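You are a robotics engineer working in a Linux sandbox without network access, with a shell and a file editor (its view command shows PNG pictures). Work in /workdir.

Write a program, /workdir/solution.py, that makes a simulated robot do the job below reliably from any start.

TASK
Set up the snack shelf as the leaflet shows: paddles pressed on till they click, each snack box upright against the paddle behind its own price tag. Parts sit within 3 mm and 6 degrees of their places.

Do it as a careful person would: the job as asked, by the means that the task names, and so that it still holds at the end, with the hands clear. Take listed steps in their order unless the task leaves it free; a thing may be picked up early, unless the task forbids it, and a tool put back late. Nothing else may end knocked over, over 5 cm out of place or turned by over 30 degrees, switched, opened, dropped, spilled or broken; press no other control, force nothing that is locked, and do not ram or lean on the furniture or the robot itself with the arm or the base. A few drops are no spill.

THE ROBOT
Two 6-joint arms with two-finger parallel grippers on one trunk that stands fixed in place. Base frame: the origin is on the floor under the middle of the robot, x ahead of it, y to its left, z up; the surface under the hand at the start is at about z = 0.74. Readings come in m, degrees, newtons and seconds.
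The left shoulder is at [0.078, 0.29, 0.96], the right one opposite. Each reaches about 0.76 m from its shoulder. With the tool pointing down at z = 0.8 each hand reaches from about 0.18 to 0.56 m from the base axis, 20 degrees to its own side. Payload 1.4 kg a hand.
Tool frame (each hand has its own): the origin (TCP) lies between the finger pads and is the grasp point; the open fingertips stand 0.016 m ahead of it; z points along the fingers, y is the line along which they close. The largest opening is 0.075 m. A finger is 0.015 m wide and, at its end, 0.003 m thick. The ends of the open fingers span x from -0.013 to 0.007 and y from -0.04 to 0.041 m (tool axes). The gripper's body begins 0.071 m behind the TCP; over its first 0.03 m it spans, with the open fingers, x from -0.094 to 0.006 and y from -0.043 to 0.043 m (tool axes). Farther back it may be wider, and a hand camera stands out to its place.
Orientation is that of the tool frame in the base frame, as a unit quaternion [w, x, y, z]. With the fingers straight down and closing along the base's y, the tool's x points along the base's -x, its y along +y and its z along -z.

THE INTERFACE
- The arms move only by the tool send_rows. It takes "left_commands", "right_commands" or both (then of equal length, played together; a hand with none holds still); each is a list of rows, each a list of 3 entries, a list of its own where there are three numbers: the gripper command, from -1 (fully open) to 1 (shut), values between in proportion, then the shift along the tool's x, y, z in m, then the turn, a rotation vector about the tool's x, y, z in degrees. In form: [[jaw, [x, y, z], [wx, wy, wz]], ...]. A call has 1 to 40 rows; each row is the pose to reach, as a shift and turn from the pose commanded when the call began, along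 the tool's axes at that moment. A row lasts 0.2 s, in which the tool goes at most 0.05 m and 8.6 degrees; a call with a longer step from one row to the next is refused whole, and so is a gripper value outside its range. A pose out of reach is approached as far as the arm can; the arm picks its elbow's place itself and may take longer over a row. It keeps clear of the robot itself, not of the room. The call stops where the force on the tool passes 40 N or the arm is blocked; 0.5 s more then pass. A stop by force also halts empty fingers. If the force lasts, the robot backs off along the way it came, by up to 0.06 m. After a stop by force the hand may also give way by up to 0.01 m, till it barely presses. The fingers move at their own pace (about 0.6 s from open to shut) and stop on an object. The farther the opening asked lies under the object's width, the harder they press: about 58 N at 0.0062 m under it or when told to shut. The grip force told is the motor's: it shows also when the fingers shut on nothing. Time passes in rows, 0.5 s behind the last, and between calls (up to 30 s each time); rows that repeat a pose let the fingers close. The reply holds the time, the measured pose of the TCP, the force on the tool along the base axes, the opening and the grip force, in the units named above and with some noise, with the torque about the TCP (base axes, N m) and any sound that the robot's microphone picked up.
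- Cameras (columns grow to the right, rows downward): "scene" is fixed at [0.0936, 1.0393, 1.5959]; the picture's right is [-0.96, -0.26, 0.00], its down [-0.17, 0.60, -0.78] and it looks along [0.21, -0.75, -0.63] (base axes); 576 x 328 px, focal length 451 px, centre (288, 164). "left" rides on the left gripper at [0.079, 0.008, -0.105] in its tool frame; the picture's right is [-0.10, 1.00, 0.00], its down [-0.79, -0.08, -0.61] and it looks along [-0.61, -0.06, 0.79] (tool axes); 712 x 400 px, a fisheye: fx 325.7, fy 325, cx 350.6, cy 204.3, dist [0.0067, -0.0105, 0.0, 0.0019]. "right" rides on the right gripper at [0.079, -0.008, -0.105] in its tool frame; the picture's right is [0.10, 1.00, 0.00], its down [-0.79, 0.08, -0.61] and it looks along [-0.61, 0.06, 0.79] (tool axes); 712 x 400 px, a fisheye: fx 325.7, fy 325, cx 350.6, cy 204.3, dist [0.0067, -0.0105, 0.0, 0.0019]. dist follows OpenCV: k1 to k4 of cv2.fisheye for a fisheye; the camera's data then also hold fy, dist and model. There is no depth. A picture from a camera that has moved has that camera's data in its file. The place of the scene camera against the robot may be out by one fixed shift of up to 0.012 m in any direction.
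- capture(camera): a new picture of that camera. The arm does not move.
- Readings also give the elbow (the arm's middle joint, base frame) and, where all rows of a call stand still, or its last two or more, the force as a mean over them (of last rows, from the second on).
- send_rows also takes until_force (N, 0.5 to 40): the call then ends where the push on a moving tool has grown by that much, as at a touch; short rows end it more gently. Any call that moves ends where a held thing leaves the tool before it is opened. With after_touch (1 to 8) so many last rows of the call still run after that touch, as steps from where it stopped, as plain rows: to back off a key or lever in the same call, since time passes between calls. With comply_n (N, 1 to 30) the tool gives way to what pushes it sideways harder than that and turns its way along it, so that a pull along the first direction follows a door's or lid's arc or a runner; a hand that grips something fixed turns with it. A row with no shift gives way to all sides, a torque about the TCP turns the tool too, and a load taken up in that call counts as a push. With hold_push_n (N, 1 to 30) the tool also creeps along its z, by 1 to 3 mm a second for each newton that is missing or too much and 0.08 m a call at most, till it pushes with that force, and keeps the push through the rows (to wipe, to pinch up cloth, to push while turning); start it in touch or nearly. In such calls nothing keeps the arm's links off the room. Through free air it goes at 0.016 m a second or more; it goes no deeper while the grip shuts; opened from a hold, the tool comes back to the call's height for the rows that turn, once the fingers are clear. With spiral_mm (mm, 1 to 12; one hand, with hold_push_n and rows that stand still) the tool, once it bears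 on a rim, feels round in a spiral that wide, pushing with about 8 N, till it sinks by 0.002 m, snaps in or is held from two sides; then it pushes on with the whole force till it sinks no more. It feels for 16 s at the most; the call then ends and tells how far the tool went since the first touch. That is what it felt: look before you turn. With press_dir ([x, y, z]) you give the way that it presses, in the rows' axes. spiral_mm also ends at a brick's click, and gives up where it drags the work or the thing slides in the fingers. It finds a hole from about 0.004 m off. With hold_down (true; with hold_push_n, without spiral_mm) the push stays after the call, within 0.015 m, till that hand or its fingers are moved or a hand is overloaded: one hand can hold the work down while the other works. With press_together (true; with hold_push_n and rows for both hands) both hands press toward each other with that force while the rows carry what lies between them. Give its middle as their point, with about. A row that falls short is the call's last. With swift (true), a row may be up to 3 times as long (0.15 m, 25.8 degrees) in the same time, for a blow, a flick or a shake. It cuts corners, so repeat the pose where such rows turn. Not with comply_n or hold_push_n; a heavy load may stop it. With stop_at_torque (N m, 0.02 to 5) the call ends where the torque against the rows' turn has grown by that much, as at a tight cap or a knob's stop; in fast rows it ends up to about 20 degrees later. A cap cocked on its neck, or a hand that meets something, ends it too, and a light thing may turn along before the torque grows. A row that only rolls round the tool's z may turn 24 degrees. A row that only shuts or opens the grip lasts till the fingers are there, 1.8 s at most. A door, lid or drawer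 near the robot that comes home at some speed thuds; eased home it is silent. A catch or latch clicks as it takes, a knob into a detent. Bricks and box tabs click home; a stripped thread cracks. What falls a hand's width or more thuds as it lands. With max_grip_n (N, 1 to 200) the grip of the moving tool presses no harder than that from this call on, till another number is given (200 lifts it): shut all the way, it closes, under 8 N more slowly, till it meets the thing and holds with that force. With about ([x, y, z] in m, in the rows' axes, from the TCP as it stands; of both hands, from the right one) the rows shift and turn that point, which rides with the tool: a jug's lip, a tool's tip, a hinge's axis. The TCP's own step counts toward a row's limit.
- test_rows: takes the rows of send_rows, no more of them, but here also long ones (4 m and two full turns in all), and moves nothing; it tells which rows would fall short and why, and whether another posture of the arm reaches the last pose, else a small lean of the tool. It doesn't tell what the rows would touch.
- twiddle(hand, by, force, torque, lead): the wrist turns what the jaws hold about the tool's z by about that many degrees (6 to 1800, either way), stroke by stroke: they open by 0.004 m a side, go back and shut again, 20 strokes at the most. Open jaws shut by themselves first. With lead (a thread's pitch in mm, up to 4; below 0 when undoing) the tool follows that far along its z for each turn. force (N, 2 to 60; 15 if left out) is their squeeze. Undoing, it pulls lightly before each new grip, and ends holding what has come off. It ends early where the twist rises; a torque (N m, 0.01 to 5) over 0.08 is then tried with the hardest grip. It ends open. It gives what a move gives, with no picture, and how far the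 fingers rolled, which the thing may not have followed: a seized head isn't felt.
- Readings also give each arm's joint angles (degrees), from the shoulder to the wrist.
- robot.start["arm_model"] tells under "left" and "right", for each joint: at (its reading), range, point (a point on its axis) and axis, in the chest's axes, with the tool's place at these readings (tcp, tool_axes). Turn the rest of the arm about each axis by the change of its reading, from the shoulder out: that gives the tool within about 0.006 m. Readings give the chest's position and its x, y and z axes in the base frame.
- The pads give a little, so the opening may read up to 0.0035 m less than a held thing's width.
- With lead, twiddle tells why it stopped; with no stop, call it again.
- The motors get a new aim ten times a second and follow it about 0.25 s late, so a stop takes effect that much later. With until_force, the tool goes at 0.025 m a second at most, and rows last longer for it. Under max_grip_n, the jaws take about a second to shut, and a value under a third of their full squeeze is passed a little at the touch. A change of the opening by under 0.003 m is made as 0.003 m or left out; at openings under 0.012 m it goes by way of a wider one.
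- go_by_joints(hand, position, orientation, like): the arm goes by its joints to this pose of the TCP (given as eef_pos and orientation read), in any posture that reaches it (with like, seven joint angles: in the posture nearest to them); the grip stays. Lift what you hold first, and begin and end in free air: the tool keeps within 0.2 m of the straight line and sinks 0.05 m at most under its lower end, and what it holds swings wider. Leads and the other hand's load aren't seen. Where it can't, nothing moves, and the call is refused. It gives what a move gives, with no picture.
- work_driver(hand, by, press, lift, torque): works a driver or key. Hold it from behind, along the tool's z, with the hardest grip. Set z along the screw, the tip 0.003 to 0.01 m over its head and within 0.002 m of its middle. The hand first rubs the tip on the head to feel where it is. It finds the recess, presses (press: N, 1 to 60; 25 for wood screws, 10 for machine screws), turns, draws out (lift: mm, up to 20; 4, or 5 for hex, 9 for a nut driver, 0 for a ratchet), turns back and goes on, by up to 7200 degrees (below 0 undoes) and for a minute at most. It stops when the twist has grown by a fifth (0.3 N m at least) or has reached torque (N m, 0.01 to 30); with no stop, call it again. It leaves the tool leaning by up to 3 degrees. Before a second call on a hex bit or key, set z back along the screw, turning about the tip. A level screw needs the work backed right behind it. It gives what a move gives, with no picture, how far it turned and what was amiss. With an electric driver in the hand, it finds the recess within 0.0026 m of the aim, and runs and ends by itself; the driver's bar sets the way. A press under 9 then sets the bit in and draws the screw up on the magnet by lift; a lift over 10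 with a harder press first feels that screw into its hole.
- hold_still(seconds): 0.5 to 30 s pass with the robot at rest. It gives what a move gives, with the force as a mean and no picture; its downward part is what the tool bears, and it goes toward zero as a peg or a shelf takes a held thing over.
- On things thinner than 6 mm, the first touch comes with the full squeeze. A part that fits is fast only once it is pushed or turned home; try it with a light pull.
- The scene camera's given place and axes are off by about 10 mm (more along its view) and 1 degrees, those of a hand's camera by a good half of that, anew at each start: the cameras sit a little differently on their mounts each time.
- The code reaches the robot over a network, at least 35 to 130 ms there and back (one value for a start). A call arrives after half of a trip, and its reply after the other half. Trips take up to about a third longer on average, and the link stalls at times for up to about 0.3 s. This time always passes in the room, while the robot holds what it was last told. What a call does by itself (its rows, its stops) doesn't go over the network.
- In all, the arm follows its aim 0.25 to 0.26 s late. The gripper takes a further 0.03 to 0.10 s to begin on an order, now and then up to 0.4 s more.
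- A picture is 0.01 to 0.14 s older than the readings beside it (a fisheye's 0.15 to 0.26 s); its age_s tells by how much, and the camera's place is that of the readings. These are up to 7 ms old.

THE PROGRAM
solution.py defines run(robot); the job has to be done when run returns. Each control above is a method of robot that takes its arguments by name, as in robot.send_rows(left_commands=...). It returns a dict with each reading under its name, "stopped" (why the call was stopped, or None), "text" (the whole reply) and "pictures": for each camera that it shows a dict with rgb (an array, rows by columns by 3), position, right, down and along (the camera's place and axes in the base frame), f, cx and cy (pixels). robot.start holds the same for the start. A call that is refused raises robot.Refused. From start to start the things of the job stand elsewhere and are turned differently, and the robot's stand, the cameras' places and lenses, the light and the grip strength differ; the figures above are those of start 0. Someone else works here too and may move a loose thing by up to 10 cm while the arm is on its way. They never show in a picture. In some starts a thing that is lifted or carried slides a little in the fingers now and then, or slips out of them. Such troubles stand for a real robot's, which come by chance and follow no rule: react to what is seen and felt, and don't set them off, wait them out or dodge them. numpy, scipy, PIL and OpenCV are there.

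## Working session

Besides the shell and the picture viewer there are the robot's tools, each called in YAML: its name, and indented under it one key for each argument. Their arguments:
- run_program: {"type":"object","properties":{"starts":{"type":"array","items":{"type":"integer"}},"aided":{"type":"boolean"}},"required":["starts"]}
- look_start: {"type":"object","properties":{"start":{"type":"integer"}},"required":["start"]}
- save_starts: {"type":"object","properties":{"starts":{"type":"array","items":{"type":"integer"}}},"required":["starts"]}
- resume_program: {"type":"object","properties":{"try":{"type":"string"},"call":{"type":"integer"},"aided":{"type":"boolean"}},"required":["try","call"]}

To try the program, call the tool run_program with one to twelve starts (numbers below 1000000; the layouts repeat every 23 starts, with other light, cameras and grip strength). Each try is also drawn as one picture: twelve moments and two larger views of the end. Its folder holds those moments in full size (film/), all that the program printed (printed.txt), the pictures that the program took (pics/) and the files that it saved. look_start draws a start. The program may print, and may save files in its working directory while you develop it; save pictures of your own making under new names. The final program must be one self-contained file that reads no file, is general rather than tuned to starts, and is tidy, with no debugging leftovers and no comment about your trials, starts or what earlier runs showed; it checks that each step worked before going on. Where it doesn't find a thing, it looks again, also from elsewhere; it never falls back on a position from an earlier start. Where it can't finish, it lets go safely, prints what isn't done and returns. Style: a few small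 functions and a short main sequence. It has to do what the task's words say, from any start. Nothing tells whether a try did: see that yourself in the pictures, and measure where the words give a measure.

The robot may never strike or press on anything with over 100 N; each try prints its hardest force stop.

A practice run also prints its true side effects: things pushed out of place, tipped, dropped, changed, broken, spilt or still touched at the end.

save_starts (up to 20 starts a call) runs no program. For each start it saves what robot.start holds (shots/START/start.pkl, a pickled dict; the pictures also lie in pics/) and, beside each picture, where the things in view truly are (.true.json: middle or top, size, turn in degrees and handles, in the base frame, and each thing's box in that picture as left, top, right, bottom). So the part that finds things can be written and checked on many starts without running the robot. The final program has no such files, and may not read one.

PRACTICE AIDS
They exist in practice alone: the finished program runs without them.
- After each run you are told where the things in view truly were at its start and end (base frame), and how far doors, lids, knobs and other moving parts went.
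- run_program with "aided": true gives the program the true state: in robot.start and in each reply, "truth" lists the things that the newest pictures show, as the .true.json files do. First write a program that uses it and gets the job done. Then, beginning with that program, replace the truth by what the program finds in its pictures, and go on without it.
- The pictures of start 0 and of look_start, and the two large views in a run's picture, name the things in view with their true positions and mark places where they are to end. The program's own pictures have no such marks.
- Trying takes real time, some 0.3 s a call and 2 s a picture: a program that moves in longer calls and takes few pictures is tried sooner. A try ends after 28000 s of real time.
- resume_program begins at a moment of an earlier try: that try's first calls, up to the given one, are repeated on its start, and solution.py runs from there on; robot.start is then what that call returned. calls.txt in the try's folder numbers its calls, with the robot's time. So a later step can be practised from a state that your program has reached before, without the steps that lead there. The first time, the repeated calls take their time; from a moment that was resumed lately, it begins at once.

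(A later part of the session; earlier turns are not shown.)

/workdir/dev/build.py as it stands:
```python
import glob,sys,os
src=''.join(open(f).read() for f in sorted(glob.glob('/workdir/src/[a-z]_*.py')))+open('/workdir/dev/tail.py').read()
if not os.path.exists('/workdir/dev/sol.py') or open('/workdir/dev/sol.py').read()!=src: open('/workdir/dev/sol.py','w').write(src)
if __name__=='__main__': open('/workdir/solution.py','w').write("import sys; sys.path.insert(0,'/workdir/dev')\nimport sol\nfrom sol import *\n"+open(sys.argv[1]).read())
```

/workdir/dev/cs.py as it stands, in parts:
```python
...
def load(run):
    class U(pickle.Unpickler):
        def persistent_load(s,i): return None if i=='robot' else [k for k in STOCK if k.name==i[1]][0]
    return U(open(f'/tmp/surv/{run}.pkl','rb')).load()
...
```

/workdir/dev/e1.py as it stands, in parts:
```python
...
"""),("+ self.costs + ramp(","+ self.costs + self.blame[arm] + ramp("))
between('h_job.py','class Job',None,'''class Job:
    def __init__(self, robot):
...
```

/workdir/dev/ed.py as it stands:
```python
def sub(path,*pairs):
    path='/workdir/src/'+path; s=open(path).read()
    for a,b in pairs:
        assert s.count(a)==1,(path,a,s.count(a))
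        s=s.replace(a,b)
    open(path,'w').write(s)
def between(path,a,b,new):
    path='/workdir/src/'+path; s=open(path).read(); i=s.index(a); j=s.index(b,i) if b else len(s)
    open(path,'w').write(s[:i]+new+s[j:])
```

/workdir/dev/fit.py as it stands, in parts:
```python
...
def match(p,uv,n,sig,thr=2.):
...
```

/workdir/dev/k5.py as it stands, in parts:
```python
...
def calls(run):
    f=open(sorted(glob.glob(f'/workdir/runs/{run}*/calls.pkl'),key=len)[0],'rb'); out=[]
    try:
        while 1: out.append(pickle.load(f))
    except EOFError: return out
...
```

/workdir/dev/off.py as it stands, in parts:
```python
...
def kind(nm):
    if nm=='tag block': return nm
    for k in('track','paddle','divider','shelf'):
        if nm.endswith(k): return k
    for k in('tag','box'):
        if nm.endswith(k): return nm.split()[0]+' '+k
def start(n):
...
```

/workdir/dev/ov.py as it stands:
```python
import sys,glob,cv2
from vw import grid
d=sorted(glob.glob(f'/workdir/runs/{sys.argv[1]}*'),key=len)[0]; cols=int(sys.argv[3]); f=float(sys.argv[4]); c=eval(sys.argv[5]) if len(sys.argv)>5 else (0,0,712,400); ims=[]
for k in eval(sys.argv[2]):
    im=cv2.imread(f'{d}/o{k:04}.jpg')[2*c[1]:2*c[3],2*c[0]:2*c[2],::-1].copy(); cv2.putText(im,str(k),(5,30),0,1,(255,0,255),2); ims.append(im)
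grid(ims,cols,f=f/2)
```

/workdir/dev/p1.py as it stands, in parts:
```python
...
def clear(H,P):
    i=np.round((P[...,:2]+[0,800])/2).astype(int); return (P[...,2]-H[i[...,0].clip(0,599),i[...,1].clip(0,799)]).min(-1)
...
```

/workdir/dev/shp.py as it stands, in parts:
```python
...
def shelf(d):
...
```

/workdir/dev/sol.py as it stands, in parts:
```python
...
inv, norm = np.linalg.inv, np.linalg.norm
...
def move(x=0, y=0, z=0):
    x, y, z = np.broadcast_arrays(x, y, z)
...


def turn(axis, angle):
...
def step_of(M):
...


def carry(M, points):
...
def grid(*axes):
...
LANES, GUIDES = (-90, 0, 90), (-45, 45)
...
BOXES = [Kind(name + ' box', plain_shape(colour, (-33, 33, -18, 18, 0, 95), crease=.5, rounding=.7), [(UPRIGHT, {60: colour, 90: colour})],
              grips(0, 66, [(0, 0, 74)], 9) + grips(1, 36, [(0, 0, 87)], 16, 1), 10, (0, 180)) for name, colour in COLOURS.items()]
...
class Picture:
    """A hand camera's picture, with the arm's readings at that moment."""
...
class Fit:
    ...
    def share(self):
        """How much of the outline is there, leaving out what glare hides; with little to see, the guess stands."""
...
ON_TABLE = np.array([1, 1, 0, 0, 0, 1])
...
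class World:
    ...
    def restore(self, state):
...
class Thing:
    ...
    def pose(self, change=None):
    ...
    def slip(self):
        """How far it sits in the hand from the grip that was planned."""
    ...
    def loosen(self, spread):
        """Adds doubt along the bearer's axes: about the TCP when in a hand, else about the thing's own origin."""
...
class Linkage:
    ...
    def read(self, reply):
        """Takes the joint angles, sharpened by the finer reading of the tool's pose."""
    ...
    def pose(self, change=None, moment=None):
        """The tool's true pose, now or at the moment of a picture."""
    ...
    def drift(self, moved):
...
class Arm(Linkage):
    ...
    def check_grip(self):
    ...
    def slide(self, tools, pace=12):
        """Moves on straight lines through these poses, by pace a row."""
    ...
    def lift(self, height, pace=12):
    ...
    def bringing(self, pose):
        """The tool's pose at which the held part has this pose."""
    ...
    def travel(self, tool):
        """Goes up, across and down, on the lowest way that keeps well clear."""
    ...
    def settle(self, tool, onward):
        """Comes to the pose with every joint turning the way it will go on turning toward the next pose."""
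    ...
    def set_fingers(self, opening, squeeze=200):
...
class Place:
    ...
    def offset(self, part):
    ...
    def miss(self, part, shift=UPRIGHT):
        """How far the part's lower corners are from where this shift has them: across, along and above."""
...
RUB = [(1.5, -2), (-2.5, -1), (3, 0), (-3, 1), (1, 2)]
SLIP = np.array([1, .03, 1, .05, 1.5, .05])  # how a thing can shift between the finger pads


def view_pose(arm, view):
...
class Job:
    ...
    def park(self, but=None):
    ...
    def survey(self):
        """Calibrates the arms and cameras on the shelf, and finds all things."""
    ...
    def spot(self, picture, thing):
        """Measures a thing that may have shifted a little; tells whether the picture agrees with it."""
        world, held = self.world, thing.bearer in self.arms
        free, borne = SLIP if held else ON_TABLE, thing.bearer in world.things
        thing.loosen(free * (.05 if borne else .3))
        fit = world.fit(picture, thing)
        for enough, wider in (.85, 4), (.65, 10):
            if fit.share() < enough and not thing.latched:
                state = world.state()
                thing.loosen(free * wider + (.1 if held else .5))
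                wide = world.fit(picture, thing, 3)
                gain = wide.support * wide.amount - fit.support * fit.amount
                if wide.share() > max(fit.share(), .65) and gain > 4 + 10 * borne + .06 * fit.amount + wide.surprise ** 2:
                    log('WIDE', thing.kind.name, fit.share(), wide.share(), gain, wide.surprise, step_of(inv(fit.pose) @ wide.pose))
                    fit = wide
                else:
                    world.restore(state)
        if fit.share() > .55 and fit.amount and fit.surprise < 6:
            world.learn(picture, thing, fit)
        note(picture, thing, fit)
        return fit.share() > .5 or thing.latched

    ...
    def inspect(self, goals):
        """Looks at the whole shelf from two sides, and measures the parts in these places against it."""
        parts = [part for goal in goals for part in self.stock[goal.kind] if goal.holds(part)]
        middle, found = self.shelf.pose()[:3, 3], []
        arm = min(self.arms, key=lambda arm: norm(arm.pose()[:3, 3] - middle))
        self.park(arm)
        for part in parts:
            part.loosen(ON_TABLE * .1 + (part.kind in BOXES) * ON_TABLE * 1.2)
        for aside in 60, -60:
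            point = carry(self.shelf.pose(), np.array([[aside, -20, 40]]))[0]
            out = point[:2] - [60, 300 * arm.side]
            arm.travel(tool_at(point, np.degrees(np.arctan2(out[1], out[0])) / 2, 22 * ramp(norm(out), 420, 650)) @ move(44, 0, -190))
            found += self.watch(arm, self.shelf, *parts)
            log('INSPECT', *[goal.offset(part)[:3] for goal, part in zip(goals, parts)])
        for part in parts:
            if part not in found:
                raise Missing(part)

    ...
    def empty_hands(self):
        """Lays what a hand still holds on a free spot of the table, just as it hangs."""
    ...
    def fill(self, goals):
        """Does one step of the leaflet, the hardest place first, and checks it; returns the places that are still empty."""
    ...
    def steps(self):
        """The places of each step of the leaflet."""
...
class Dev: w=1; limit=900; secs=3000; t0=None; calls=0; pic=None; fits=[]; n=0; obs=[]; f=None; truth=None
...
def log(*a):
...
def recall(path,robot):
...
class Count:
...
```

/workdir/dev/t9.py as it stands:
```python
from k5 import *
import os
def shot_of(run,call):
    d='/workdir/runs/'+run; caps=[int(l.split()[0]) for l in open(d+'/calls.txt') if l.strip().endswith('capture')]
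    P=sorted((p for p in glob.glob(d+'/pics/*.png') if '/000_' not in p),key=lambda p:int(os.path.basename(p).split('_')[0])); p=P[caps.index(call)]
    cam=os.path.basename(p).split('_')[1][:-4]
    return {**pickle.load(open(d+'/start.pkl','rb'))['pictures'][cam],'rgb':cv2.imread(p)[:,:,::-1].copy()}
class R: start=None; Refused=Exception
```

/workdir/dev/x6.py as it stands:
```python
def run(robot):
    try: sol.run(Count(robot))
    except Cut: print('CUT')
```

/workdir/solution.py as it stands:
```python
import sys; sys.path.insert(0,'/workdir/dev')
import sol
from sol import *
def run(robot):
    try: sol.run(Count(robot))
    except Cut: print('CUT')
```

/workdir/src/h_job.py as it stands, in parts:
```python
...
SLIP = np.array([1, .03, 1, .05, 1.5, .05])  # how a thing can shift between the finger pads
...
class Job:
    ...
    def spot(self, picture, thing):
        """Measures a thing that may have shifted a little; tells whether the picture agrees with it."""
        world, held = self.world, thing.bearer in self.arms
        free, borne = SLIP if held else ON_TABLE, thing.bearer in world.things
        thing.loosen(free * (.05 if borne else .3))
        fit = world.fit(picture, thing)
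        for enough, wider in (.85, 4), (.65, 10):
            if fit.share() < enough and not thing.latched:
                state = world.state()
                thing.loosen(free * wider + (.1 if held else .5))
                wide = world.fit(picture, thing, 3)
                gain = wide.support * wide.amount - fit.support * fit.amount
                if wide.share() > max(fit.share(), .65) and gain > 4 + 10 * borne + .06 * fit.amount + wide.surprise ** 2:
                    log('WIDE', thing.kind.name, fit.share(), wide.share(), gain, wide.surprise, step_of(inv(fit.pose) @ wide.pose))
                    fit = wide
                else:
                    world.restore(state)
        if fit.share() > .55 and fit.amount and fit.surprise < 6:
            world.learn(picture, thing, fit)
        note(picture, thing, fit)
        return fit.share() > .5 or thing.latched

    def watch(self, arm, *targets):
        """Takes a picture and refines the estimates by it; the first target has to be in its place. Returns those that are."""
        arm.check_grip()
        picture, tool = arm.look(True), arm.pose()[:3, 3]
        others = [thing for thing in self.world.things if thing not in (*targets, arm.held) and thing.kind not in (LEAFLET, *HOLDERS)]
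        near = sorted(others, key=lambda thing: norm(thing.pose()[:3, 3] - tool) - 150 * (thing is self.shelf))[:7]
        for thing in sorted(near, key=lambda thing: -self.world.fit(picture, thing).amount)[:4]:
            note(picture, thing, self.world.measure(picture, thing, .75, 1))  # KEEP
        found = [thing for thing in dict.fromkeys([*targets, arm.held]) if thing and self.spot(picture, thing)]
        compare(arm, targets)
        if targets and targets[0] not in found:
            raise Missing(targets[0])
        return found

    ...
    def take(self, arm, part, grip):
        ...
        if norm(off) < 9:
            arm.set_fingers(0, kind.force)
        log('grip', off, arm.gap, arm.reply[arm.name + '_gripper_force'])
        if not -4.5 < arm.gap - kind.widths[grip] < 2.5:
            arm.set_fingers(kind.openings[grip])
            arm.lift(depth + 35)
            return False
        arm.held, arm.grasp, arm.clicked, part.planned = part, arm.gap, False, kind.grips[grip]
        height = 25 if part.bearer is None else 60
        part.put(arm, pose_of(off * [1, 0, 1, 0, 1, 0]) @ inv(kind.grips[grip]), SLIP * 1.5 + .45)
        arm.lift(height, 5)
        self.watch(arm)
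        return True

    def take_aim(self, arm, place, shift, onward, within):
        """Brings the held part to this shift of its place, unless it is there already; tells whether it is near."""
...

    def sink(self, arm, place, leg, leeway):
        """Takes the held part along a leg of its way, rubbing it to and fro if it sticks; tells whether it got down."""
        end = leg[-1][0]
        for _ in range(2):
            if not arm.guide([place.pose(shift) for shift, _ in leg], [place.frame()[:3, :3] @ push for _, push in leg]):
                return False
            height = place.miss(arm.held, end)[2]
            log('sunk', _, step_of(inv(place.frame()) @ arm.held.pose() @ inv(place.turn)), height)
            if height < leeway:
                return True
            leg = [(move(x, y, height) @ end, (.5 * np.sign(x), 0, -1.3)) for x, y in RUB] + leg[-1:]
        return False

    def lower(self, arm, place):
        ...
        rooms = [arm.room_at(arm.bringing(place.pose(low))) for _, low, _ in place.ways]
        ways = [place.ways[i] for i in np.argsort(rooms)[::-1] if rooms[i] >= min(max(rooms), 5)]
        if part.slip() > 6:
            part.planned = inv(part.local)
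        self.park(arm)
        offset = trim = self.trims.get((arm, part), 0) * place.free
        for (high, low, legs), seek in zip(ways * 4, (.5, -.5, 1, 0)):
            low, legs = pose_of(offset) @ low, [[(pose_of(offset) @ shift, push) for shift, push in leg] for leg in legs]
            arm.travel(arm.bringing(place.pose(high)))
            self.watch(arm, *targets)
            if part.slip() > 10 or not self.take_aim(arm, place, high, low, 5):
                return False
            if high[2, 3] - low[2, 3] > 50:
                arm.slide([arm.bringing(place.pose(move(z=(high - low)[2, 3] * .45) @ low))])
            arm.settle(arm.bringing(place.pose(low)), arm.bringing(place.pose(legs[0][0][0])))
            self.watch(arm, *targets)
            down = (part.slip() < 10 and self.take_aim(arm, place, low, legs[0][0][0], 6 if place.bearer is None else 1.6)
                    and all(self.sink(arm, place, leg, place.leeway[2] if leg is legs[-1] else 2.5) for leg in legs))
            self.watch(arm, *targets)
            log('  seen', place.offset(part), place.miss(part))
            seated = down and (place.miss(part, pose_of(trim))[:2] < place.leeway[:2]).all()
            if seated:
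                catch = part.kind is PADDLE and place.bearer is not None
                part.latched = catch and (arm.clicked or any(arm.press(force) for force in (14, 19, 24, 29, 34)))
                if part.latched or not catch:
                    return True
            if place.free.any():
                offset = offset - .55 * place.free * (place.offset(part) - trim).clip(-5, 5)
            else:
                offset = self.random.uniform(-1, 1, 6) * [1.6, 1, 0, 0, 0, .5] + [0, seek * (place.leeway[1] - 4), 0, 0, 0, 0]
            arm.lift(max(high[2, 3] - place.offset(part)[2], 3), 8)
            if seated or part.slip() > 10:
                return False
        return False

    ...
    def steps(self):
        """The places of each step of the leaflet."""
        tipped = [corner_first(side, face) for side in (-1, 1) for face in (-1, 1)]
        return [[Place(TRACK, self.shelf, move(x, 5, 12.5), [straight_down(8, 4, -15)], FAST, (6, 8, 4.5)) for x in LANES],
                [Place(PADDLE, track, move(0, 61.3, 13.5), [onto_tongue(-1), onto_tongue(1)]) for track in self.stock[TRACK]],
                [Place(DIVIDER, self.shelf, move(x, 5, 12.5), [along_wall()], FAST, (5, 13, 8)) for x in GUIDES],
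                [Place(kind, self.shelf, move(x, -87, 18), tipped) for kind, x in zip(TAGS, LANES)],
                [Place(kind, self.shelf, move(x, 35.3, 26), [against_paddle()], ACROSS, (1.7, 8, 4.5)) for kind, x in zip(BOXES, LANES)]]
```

```bash
cd /workdir; cp -r src keep/src_040; cat > /tmp/e.py <<'EOF'
from ed import *
sub('h_job.py',
("FAST, (5, 13, 8))", "FAST, (5, 13, 18))"),
("""                state = world.state()
                thing.loosen(free * wider + (.1 if held else .5))
""","""                state = world.state()
                picture.arm.drift(30 * (not held))
                thing.loosen(free * wider + (.1 if held else .5 * borne))
"""),
("""        if fit.share() > .55 and fit.amount and fit.surprise < 6:
""","""        if held and fit.share() < .6 and thing.kind is not DIVIDER:
            fit = self.swung(picture, thing, fit)
        if fit.share() > .55 and fit.amount and fit.surprise < 6:
"""),
("""    def watch(self, arm, *targets):
""","""    def swung(self, picture, part, fit):
        \"\"\"Tries whether a held part has swung round between the finger pads; returns the fit that stands.\"\"\"
        world, local = self.world, part.local
        state, merit = world.state(), (fit.support - .4) * fit.amount + 8
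        for angle in range(-75, 76, 15):
            part.put(part.bearer, turn(1, angle) @ local, SLIP * 4 + .2)
            trial = world.fit(picture, part, 2)
            if trial.share() > .75 and (trial.support - .4) * trial.amount > merit:
                state, merit, fit = world.state(), (trial.support - .4) * trial.amount, trial
                log('SWUNG', angle, trial.share(), merit)
        world.restore(state)
        return fit

    def watch(self, arm, *targets):
"""),
("""        height = 25 if part.bearer is None else 60
""","""        height = 25 if part.bearer is None else 12 if kind in BOXES else 60
"""),
("""    def sink(self, arm, place, leg, leeway):
""","""    def come_over(self, arm, place, high, low, targets):
        \"\"\"Brings the held part over its place and takes aim; down a deep way, it goes on till it is between the walls.\"\"\"
        depth = (high - low)[2, 3]
        if depth > 50 and abs(place.miss(arm.held, low)).max() < 20:
            return True
        arm.travel(arm.bringing(place.pose(high)))
        if depth > 50:
            arm.settle(arm.bringing(place.pose(high)), arm.bringing(place.pose(low)))
        self.watch(arm, *targets)
        if arm.held.slip() > 10 or not self.take_aim(arm, place, high, low, 3 if depth > 50 else 5):
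            return False
        if depth > 50:
            arm.slide([arm.bringing(place.pose(move(z=depth * .45) @ low))])
        return True

    def sink(self, arm, place, leg, leeway):
"""),
("""            arm.travel(arm.bringing(place.pose(high)))
            self.watch(arm, *targets)
            if part.slip() > 10 or not self.take_aim(arm, place, high, low, 5):
                return False
            if high[2, 3] - low[2, 3] > 50:
                arm.slide([arm.bringing(place.pose(move(z=(high - low)[2, 3] * .45) @ low))])
""","""            if not self.come_over(arm, place, high, low, targets):
                return False
"""),
("""            arm.lift(max(high[2, 3] - place.offset(part)[2], 3), 8)
""","""            clear = low if part.kind in BOXES and place.offset(part)[2] < 10 and part.slip() < 10 else high
            arm.lift(max(clear[2, 3] - place.offset(part)[2], 3), 8)
"""),
)
EOF
dev/py /tmp/e.py; cat dev/x7.py; ls runs | tail -30
```

```text
def run(robot):
    import glob
    job,=recall(PATH,Count(robot)); Dev.limit=Dev.calls+MORE; Dev.secs=900
    try:
        for goals in job.steps()[FIRST:LAST]:
            empty=job.fill(goals); log('STEP DONE',len(empty),time.process_time())
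        job.park()
    except Cut: pass
034_start64
035_start32
035_start34
035_start41
035_start44
035_start45
035_start58
035_start64
036_start46
036_start47
036_start49
036_start51
036_start52
036_start53
036_start61
037_start46
038_start48
038_start59
038_start66
038_start67
038_start68
039_start74
039_start76
039_start78
039_start79
039_start80
039_start81
039_start87
040_start74
040_start80
```

```bash
cd /workdir; ./lg 040_start80 0 99999 "moved|fit |text|CHECKP" | tail -60
```

```text
[610] true yellow box [ 29 15 7 0 165]
[610] released [-0.5 -0.4 0.2 0.7 0. 1.1]
[610] PLAN red box 6.4 left 66 to [ 435.8 -153.2 26.7]
[613] true red box [ 8 15 0 2 0]
[615] true red box [ 8 15 0 2 0]
[615] hover miss [ 1.8 2.7 0.8 -0.2 0.1 -0.3]
[617] true red box [ 8 16 0 2 0]
[617] hover miss [ 0.4 1. -0.3 -0.5 0. 0.1]
[619] grip [-0.9 2.6 0.1 0.1 -0. 0. ] 64.7 10.5
[621] true red box [ 7 16 -1 2 -3] slip 4.5
[621] PLAN red box 4.7 left False to [ 435.9 -153.2 26.5]
[623] true red box [21 17 -2 1 3] slip 4.7
[624] above [-0.3 2.3 -2. 0.5 0.2 0.2]
[627] true red box [23 16 -1 2 3] slip 5.0
[628] sunk 0 [-0.4 0.8 2.5 3.8 -0. 0.5] 3.71
[629] true red box [21 17 -1 1 3] slip 5.3
[629] seen [ 0.5 0.9 2.2 3.7 -0.1 0.6] [0.7 1.3 3.5]
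[633] true red box [21 15 -2 1 -1]
[633] released [ 0.7 0.2 0.7 -0.3 -0.3 0.8]
[633] PLAN green box 2.8 right 66 to [ 347.5 -140.9 27.2]
[635] EVENT miss [-0.4 -0.7 0.2 -2.2 -0.6 -0. ]
[636] WIDE green box 0.77 0.9 15.84 1.5 [-0.7 1.1 1.3 0.1 0.6 -0.8]
[636] true green box [29 16 -1 2 -1]
[638] true green box [29 16 -1 2 -1]
[638] hover miss [ 1.5 -4.2 -3.6 0.3 -0.8 0.3]
[640] true green box [28 16 -1 2 -1]
[640] hover miss [-0.3 -2.5 -2.1 0.1 -0.4 0. ]
[642] true green box [28 16 -1 2 -1]
[642] hover miss [ 1.7 0.8 -0.2 0.1 0.2 0.1]
[644] grip [ 2.4 1.7 4.6 -0.5 0.5 -0.2] 64.5 11.6
[646] true green box [27 16 1 2 -2] slip 3.9
[646] PLAN green box 2.2 right False to [ 347.1 -141.6 27.5]
[648] WIDE shelf 0.51 0.89 19.47 2.17 [-1. -1.6 -1. -0. -0.9 0.9]
[648] true green box [20 10 1 2 -1] slip 3.9
[649] above [-0.6 -3. 0.1 -0.6 0.1 -0.4]
[652] true green box [20 10 0 2 0] slip 4.0
[653] above [-1.1 -0.8 2.1 -0.2 0.1 -0. ]
[654] sunk 0 [-1.5 -2.3 -0.9 2.9 0.5 0. ] 0.63
[655] true green box [21 9 1 1 -1] slip 3.8
[655] seen [-2.2 -1.5 -0.4 2.8 0.5 0.4] [2.3 1.7 0.7]
[658] true green box [19 11 0 2 -1] slip 3.8
[661] WIDE shelf 0.64 0.77 29.76 0.97 [-0.3 -4.6 0.4 -0.1 -0.2 -0.2]
[661] true green box [20 8 1 2 0] slip 3.8
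[662] above [-1.7 0.4 -0.4 -0.2 0.1 -0.2]
[663] above [ 0.4 -1.6 0.4 -0.3 0.2 0.1]
[664] above [-0.3 0.2 -0.8 0.1 -0.1 -0.1]
[665] sunk 0 [ 0.7 -0.2 -0.6 3.5 0.2 0. ] 0.65
[666] true green box [20 8 1 1 0] slip 3.8
[666] seen [-0.2 -1.4 0.1 3.2 -0.2 0.2] [0.3 1.5 1.2]
[670] true green box [20 9 0 1 -1]
[670] released [-0.2 -0.2 0.2 0.4 -0.1 0.4]
[672] true yellow box [ 27 13 7 0 165]
[672] true red box [21 13 -1 2 -1]
[672] true green box [20 10 -1 2 -1]
[672] INSPECT [-0.6 -0.4 0.2] [1.5 0.4 0.5] [-1.8 0.4 0.2]
[674] true yellow box [ 27 13 7 0 165]
[674] true red box [21 12 -1 2 -1]
[674] true green box [20 10 -1 2 -1]
[674] INSPECT [-0.5 -0.5 0.2] [ 1.4 -0. 0.5] [-1.8 0.2 0.2]
[674] STEP DONE 0 191.44
```

```bash
cd /workdir; ./lg 040_start80 598 674 "moved|text|CHECKP|true" | grep -E "yellow box|INSPECT|PLAN" ; dev/py ov.py 040_start80 "[610,672,674]" 2 0.6 "(0,0,1424,800)"
```

```text
[598] fit yellow box 0.43 n81 s1.0
[601] fit yellow box 0.49 n113 s0.9
[604] fit yellow box 0.46 n97 s1.1
[606] fit yellow box 0.42 n84 s1.1
[610] fit yellow box 0.53 n105 s2.6
[610] PLAN red box 6.4 left 66 to [ 435.8 -153.2 26.7]
[621] PLAN red box 4.7 left False to [ 435.9 -153.2 26.5]
[623] fit yellow box 0.35 n106 s4.4
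[627] fit yellow box 0.37 n118 s3.7
[629] fit yellow box 0.36 n99 s3.5
[633] fit yellow box 0.45 n121 s1.9
[633] PLAN green box 2.8 right 66 to [ 347.5 -140.9 27.2]
[636] fit yellow box 0.41 n73 s0.3
[638] fit yellow box 0.36 n59 s0.2
[640] fit yellow box 0.39 n59 s0.4
[642] fit yellow box 0.38 n56 s0.1
[646] fit yellow box 0.40 n76 s0.4
[646] PLAN green box 2.2 right False to [ 347.1 -141.6 27.5]
[672] fit yellow box 0.00 n0 s0.0
[672] INSPECT [-0.6 -0.4 0.2] [1.5 0.4 0.5] [-1.8 0.4 0.2]
[674] fit yellow box 0.81 n45 s0.4
[674] INSPECT [-0.5 -0.5 0.2] [ 1.4 -0. 0.5] [-1.8 0.2 0.2]
```

View /workdir/v/a.png

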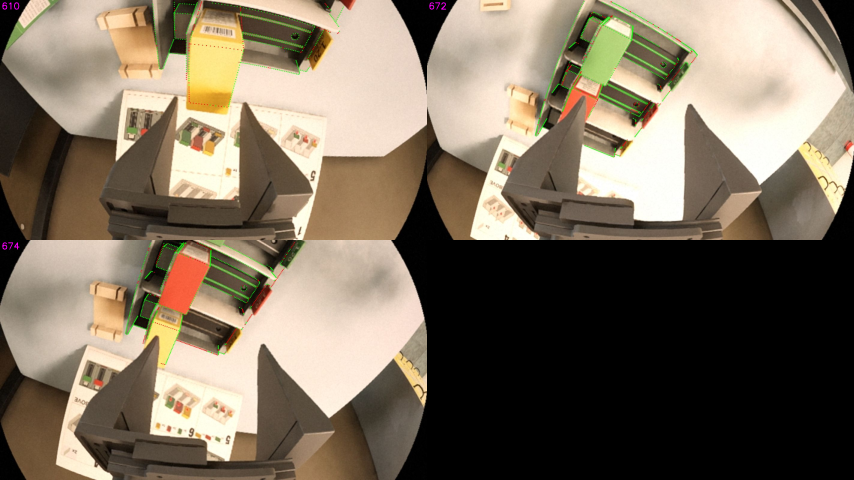

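```bash
cd /workdir; cat > /tmp/t.py <<'EOF'
import glob,re
for d in sorted(glob.glob('/workdir/runs/03[3-6]_*')+glob.glob('/workdir/runs/040_*')):
    L=open(d+'/log.txt').read().split('\n'); fits={}; out=[]; cur=None
    for l in L:
        m=re.match(r'\[(\d+)\] +(.*)',l)
        if not m: continue
        n,t=int(m[1]),m[2]
        f=re.match(r'fit (\w+) box ([\d.]+) n(\d+) s([\d.]+)',t)
        if f: fits.setdefault(n,{})[f[1]]=(f[2],f[3])
        p=re.match(r'PLAN (\w+) (\w+)',t)
        if p: cur=p[1] if p[2]=='box' else None
        if t.startswith('released') and cur: out.append(cur[0]+'%s/%s'%fits.get(n,{}).get(cur,('-','-')))
        if t.startswith('INSPECT') and cur: out.append('['+' '.join(k[0]+'%s/%s'%v for k,v in fits.get(n,{}).items())+']')
    print(d.split('/')[-1],' '.join(out).replace('0.','.'))
EOF
python3 /tmp/t.py
```

```text
033_start27 r.77/66 y.94/111 g.80/134 [y.93/65 r.92/91 g.94/93] [y1.00/94 r.99/73 g.84/72] r.84/141 [y.96/66 r.94/101 g.97/92] [y.97/92 r.99/71 g.86/70]
033_start31 r.81/108 y.90/115 g.91/111 [y.91/62 r.67/100 g.93/81] [y.97/91 r.78/95 g.72/83]
033_start33 g.80/123 r.82/138 y.98/113 [y.98/79 r.87/99 g.82/76] [y.92/78 r.70/107 g.74/105]
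033_start37 g.86/110 r.88/130 y.98/137 [y.99/93 r.85/103 g.78/74] [y.97/61 r.90/69 g.91/100]
033_start39 r.78/108 g.81/116 y.90/139 [y.81/76 r.79/97 g.71/68] [y.86/83 r.86/113 g.86/92]
033_start40 r.90/103 y.89/110 g.89/116 g.85/110 [y.91/68 r.92/98 g.98/71] [y.95/92 r.89/91 g.74/88]
033_start42 r.89/117 y.92/130 y.86/140 g.98/115 [y.93/64 r.87/103 g.74/95] [y.97/103 r.98/86 g.84/68]
034_start43 g.85/130 r.67/141 y.95/142 [y.99/95 r.85/105 g.79/79] [y.90/62 r.76/72 g.69/83]
034_start44 r.97/113 r.85/123 y.97/124 g.84/124 [y.75/66 r.68/95 g.79/98] [y.68/93 r.65/81 g.57/69]
034_start45 g.94/120 r.82/146 y.93/122 y.92/133 [y.94/88 r.88/108 g.71/75] [y.93/56 r.98/69 g.82/94]
034_start55 g.83/94 r.97/116 r.49/80 y.84/119 [y.92/52 r.77/68 g.88/48] [y.96/24 r.99/63 g.85/45] y.78/113 [y.56/28 r.79/94 g.69/50] [y.00/0 r.93/46 g.71/55]
034_start57 y.91/47 y.79/119 r.94/106 g.98/99 [y.93/55 r.66/82 g.92/23] [y.87/76 r.93/51 g.00/0]
034_start58 
034_start64 g.94/88 r.78/145 y.75/139 [y.89/77 r.76/95 g.86/71] [y.95/54 r.74/78 g.68/102]
035_start32 r.81/104 g1.00/77 g.96/83 y.89/117 y.88/115 [y.95/40 r.86/85 g.85/52] [y.93/91 r.80/46 g.88/44] y.78/107 g.93/76 g.95/79 [y.75/40 r.90/87 g.86/52] [y.92/92 r.89/46 g.94/46]
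035_start34 y.89/76 y.70/118 r.96/106 g.81/98 [y.00/0 r.91/42 g.72/84] [y.98/50 r.86/83 g.00/0]
035_start41 
035_start44 r.89/122 g.91/123 g.97/122 r.75/124 y.97/122 [y.94/93 r.84/75 g.91/93] [y.92/58 r.70/80 g.98/28]
035_start45 g.90/121 r.94/146 y.92/125 [y.94/94 r.89/78 g.84/83] [y.96/66 r.86/74 g.96/34]
035_start58 r.95/95 y.98/113 g.96/78 [y.87/24 r.80/89 g.76/52] [y.91/102 r.76/49 g.76/35] g.89/87 [y.80/106 r.75/72 g.93/30] [y.88/90 r.92/34 g1.00/21]
035_start64 g.82/91 r.75/145 y.85/117 [y.83/96 r.83/91 g.82/74] [y.95/82 r.80/81 g.65/23]
036_start46 
036_start47 g.95/108 r.85/117 y.95/129 [y.94/93 r.91/78 g.85/83] [y.93/61 r.79/84 g1.00/28] r.89/114 [y.93/92 r.79/79 g.86/82] [y.97/72 r.82/87 g.97/25]
036_start49 r.91/105 y.87/121 g.90/130 [y.90/28 r.88/85 g.90/74] [y.92/78 r.82/79 g.93/103]
036_start51 y.79/101 r.95/112 g.86/93 [y.70/34 r.89/50 g.72/87] [y.81/61 r.80/93 g.97/17] g.71/111 [y.00/0 r.96/33 g.80/87] [y.93/51 r.80/95 g.00/0]
036_start52 r.79/107 g.96/123 y.93/122 [y.92/94 r.78/74 g.89/80] [y.93/58 r.87/79 g.60/11]
036_start53 r.97/106 g.91/129 y.99/114 [y.92/79 r.97/64 g.90/88] [y.99/61 r.91/74 g.95/43]
036_start61 r.85/112 g.90/113 y.91/116 [y.81/95 r.76/77 g.83/83] [y.95/67 r.62/88 g.79/20] y.91/115 [y.80/95 r.84/76 g.86/81] [y.96/71 r.85/88 g.78/21]
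040_start74 
040_start80 y.88/72 y.53/105 r.89/103 g.71/94 [y.00/0 r.89/38 g.85/84] [y.81/45 r.83/84 g.00/0]
```

```bash
cd /workdir; for d in runs/03[0-6]_* runs/040_*; do echo "$(basename $d): $(grep -E 'MISSING [a-z]|text' $d/log.txt | grep -v STOCK | grep -viE 'snap|click|out of reach|force on|blocked' | cut -c1-110 | tr '\n' ';' | sed 's/  */ /g' | cut -c1-330)"; done
```

```text
030_start0: [72] text stopped in row 5 (left hand): the held thing left the tool; the commanded pose is now the meas;[74] MISSING track;
030_start1: 
030_start13: 
030_start6: 
031_start11: 
031_start13: [99] MISSING track;
031_start3: [111] MISSING track;
031_start7: 
031_start9: 
032_start25: 
032_start28: [153] MISSING track;
032_start32: 
032_start34: [216] text stopped in row 1 (right hand): the held thing left the tool; the commanded pose is now the me;[219] MISSING track;[432] MISSING paddle;[503] MISSING paddle;[637] MISSING paddle;
032_start35: [245] MISSING paddle;
032_start38: 
032_start41: 
033_start27: 
033_start31: 
033_start33: 
033_start37: 
033_start39: [341] MISSING shelf;
033_start40: 
033_start42: 
034_start43: 
034_start44: 
034_start45: 
034_start55: [376] MISSING green tag;
034_start57: [163] text stopped in row 10 (right hand): the held thing left the tool; the commanded pose is now the m;[166] MISSING track;[625] MISSING shelf;
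034_start58: 
034_start64: [194] MISSING paddle;
035_start32: [67] MISSING track;
035_start34: 
035_start41: [257] MISSING paddle;[422] MISSING paddle;[453] text the left forearm leant on something, up to 11 N;[455] text the left forearm leant on something, up to 12 N;[456] text the left forearm leant on something, up to 11 N;[457] text the left forearm leant on something, up to 11 N;[459] text the left forearm leant on something, up t
035_start44: 
035_start45: 
035_start58: 
035_start64: 
036_start46: [92] text stopped in row 1 (right hand): the held thing left the tool; the commanded pose is now the mea;[95] MISSING track;[232] MISSING paddle;[294] MISSING paddle;
036_start47: 
036_start49: 
036_start51: 
036_start52: 
036_start53: [279] MISSING paddle;
036_start61: 
040_start74: [160] MISSING track;
040_start80: 
```

```bash
cd /workdir; cat > /tmp/e.py <<'EOF'
from ed import *
sub('h_job.py',
("""SLIP = np.array([1, .03, 1, .05, 1.5, .05])  # how a thing can shift between the finger pads
""","""SLIP = np.array([1, .03, 1, .05, 1.5, .05])  # how a thing can shift between the finger pads
TOTTER = np.array([1, 1, .5, 1, 1, 1])  # how a box can shift in its lane
"""),
("""        world, held = self.world, thing.bearer in self.arms
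        free, borne = SLIP if held else ON_TABLE, thing.bearer in world.things
""","""        world, held, borne = self.world, thing.bearer in self.arms, thing.bearer in self.world.things
        free = SLIP if held else TOTTER if borne and thing.kind in BOXES else ON_TABLE
"""),
("""        \"\"\"Looks at the whole shelf from two sides, and measures the parts in these places against it.\"\"\"
""","""        \"\"\"Looks at the shelf from several sides, and measures the parts in these places against it.\"\"\"
"""),
("""        for aside in 60, -60:
            point = carry(self.shelf.pose(), np.array([[aside, -20, 40]]))[0]
""","""        points = grid(LANES, [20], [75]) if goals[0].kind in BOXES else grid((60, -60), [-20], [40])
        for point in carry(self.shelf.pose(), points):
"""),
)
EOF
dev/py /tmp/e.py; dev/py build.py x6.py
cat > /tmp/t.py <<'EOF'
from t9 import *
import sol
def test(run,call,name):
    R.start=pickle.load(open(f'/workdir/runs/{run}/start.pkl','rb'))
    job,=recall(f'/workdir/runs/{run}/c{call:04}.pkl',R)
    c=[c for c in calls(run) if c[0]==call][0]
    arm=[a for a in job.arms if a.name==c[3]['camera']][0]
    part=[t for t in job.world.things if t.kind.name==name][0]
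    pic=Picture(arm,shot_of(run,call),True)
    before=part.pose(); t=time.time()
    ok=job.spot(pic,part); f=job.world.fit(pic,part)
    print(run,call,name,ok,round(f.share(),2),round(f.amount),step_of(inv(before)@part.pose()),round(time.time()-t,1))
import re
for d in sorted(glob.glob('/workdir/runs/03[4-6]_*'))+['/workdir/runs/040_start80']:
    cur=None
    for l in open(d+'/log.txt'):
        m=re.match(r'\[(\d+)\] +(.*)',l)
        if not m: continue
        n,t=int(m[1]),m[2]
        p=re.match(r'PLAN (\w+) (\w+)',t)
        if p: cur=p[1] if p[2]=='box' else None
        if t.startswith('released') and cur and os.path.exists(d+f'/c{n:04}.pkl'):
            try: test(d.split('/')[-1],n,cur+' box')
            except Exception as e: print(d,n,repr(e))
EOF
dev/py /tmp/t.py
```

```text
034_start43 354 green box True 0.76 146 [ 0.1 -0.2 -0.  -0.1 -0.1  0.1] 0.2
034_start43 375 red box True 0.94 144 [ 0.2 -0.8  0.3 -1.   0.   1.1] 0.1
034_start44 398 red box True 0.98 113 [-0.   0.2  0.1  0.2  0.   0.1] 0.0
034_start44 423 red box True 0.9 124 [ 0.   0.4  0.1  0.3  0.  -0.1] 0.0
034_start44 446 yellow box True 0.99 125 [-0.   0.2  0.1  0.1  0.   0.2] 0.0
034_start45 429 green box True 0.89 133 [-0. -0. -0. -0.  0. -0.] 0.0
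034_start45 453 red box True 0.81 146 [ 0.  -0.1  0.1 -0.1 -0.  -0. ] 0.1
034_start45 477 yellow box True 0.93 122 [ 0.   0.1  0.   0.   0.  -0. ] 0.0
034_start55 481 green box True 0.85 94 [ 0.   0.   0.  -0.   0.1 -0.1] 0.0
034_start55 514 red box True 0.96 115 [-0.  -0.  -0.   0.   0.  -0.1] 0.0
034_start55 537 red box True 0.8 76 [-0.4  3.7  1.6  1.   0.5  0.3] 0.3
034_start57 688 yellow box True 0.92 46 [-0.1 -0.  -0.  -0.   0.  -0. ] 0.1
034_start57 710 yellow box True 0.83 119 [-0.   0.  -0.  -0.   0.1  0.1] 0.3
034_start57 734 red box True 0.95 106 [-0.  -0.   0.1 -0.   0.   0. ] 0.0
034_start64 451 green box True 0.95 88 [ 0.  -0.1  0.  -0.1 -0.   0. ] 0.0
034_start64 474 red box True 0.78 145 [ 0.  -0.   0.1  0.  -0.   0.1] 0.1
035_start32 530 red box True 0.82 104 [-0.  -0.1  0.   0.1 -0.  -0.1] 0.1
035_start32 561 green box True 0.99 77 [-0.1  0.  -0.1 -0.   0.  -0. ] 0.0
035_start32 588 green box True 0.96 83 [-0.2  0.  -0.1  0.   0.   0. ] 0.0
035_start32 609 yellow box True 0.92 117 [-0.  -0.1 -0.   0.1  0.  -0. ] 0.0
035_start32 665 yellow box True 0.78 115 [ 0.   0.2 -0.   0.1 -0.   0. ] 0.1
035_start32 691 green box True 0.96 75 [ 0.1 -0.1  0.1  0.   0.   0.1] 0.0
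035_start34 501 yellow box True 0.93 75 [-0.1  0.   0.  -0.  -0.1  0.1] 0.0
035_start34 526 yellow box True 0.75 118 [-0.  -0.  -0.  -0.1  0.   0.1] 0.1
035_start34 552 red box True 0.96 107 [-0.1 -0.1  0.  -0.   0.1 -0.2] 0.0
035_start44 403 red box True 0.89 128 [-0. -0. -0. -0. -0. -0.] 0.0
035_start44 426 green box True 0.93 138 [-0.  -0.1  0.  -0.2 -0.   0. ] 0.0
035_start44 450 green box True 0.97 132 [ 0.  -0.1  0.  -0.1 -0.   0.1] 0.0
035_start44 472 red box True 0.77 124 [-0.   0.1 -0.   0.   0.  -0.1] 0.1
035_start45 388 green box True 0.89 133 [ 0.  -0.1 -0.  -0.1 -0.   0. ] 0.0
035_start45 412 red box True 0.95 146 [ 0.   0.   0.1 -0.  -0.  -0.1] 0.0
035_start58 424 red box True 0.94 95 [-0.  -0.1  0.  -0.   0.  -0.1] 0.0
035_start58 455 yellow box True 0.98 113 [-0.  -0.1  0.   0.1 -0.  -0. ] 0.0
035_start64 489 green box True 0.91 91 [-0.  -0.   0.  -0.1 -0.   0. ] 0.1
035_start64 512 red box True 0.76 145 [ 0.1  0.1  0.1 -0.  -0.   0. ] 0.3
036_start47 430 green box True 0.95 107 [ 0. -0. -0. -0. -0. -0.] 0.0
036_start47 461 red box True 0.91 117 [ 0.1  0.1  0.1 -0.1 -0.  -0.2] 0.0
036_start49 364 red box True 0.91 106 [ 0.   0.   0.   0.  -0.  -0.1] 0.0
036_start49 397 yellow box True 0.88 121 [-0.  0.  0. -0.  0.  0.] 0.0
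036_start51 433 yellow box True 0.83 101 [-0.  0. -0. -0.  0.  0.] 0.2
036_start51 465 red box True 0.96 112 [-0.1 -0.   0.   0.   0.1 -0. ] 0.0
036_start52 562 red box True 0.81 108 [-0.   0.1  0.   0.1  0.   0.1] 0.1
036_start52 588 green box True 0.93 126 [-0.   0.1 -0.   0.  -0.  -0. ] 0.0
036_start53 519 red box True 0.98 105 [ 0.   0.1 -0.   0.  -0.  -0. ] 0.0
036_start53 545 green box True 0.97 145 [-0.  -0.1 -0.  -0.1 -0.  -0. ] 0.0
036_start61 396 red box True 0.86 112 [-0. -0. -0. -0.  0.  0.] 0.0
036_start61 417 green box True 0.91 113 [-0.   0.   0.   0.   0.   0.1] 0.0
040_start80 522 yellow box True 0.88 72 [-0.1  0.1  0.   0.  -0.  -0.1] 0.0
040_start80 610 yellow box True 0.95 99 [ 17.5  -0.9   5.8   0.2 -13.2  -1.7] 0.3
040_start80 633 red box True 0.95 104 [-0.1 -0.   0.1  0.1  0.1 -0.2] 0.0
```

```bash
cd /workdir; cat > dev/x9.py <<'EOF'
def run(robot):
    rng=np.random.default_rng(int(abs(robot.start['left_eef_pos'][0])*1e4+abs(robot.start['right_eef_pos'][1])*1e5))
    job=Job(Count(robot)); Dev.limit=330; Dev.secs=1500
    plain=Job.come_over; left=[int(rng.integers(0,3))]
    def come_over(self,arm,place,high,low,targets):
        if place.bearer is self.shelf:
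            left[0]-=1
            if left[0]==-1:
                pose=place.pose(move(rng.uniform(-50,50),rng.uniform(-70,15),rng.uniform(75,100))@turn(2,rng.uniform(-35,35)))
                arm.travel(arm.bringing(pose)); log('text DROP',step_of(inv(self.shelf.pose())@pose))
                arm.set_fingers(75); arm.set_fingers(0); arm.check_grip()
        return plain(self,arm,place,high,low,targets)
    Job.come_over=come_over
    try:
        job.survey(); job.fill(job.steps()[0]); job.empty_hands(); job.park()
    except Cut: print('CUT')
EOF
dev/py build.py x9.py
```

```text
(no output)
```

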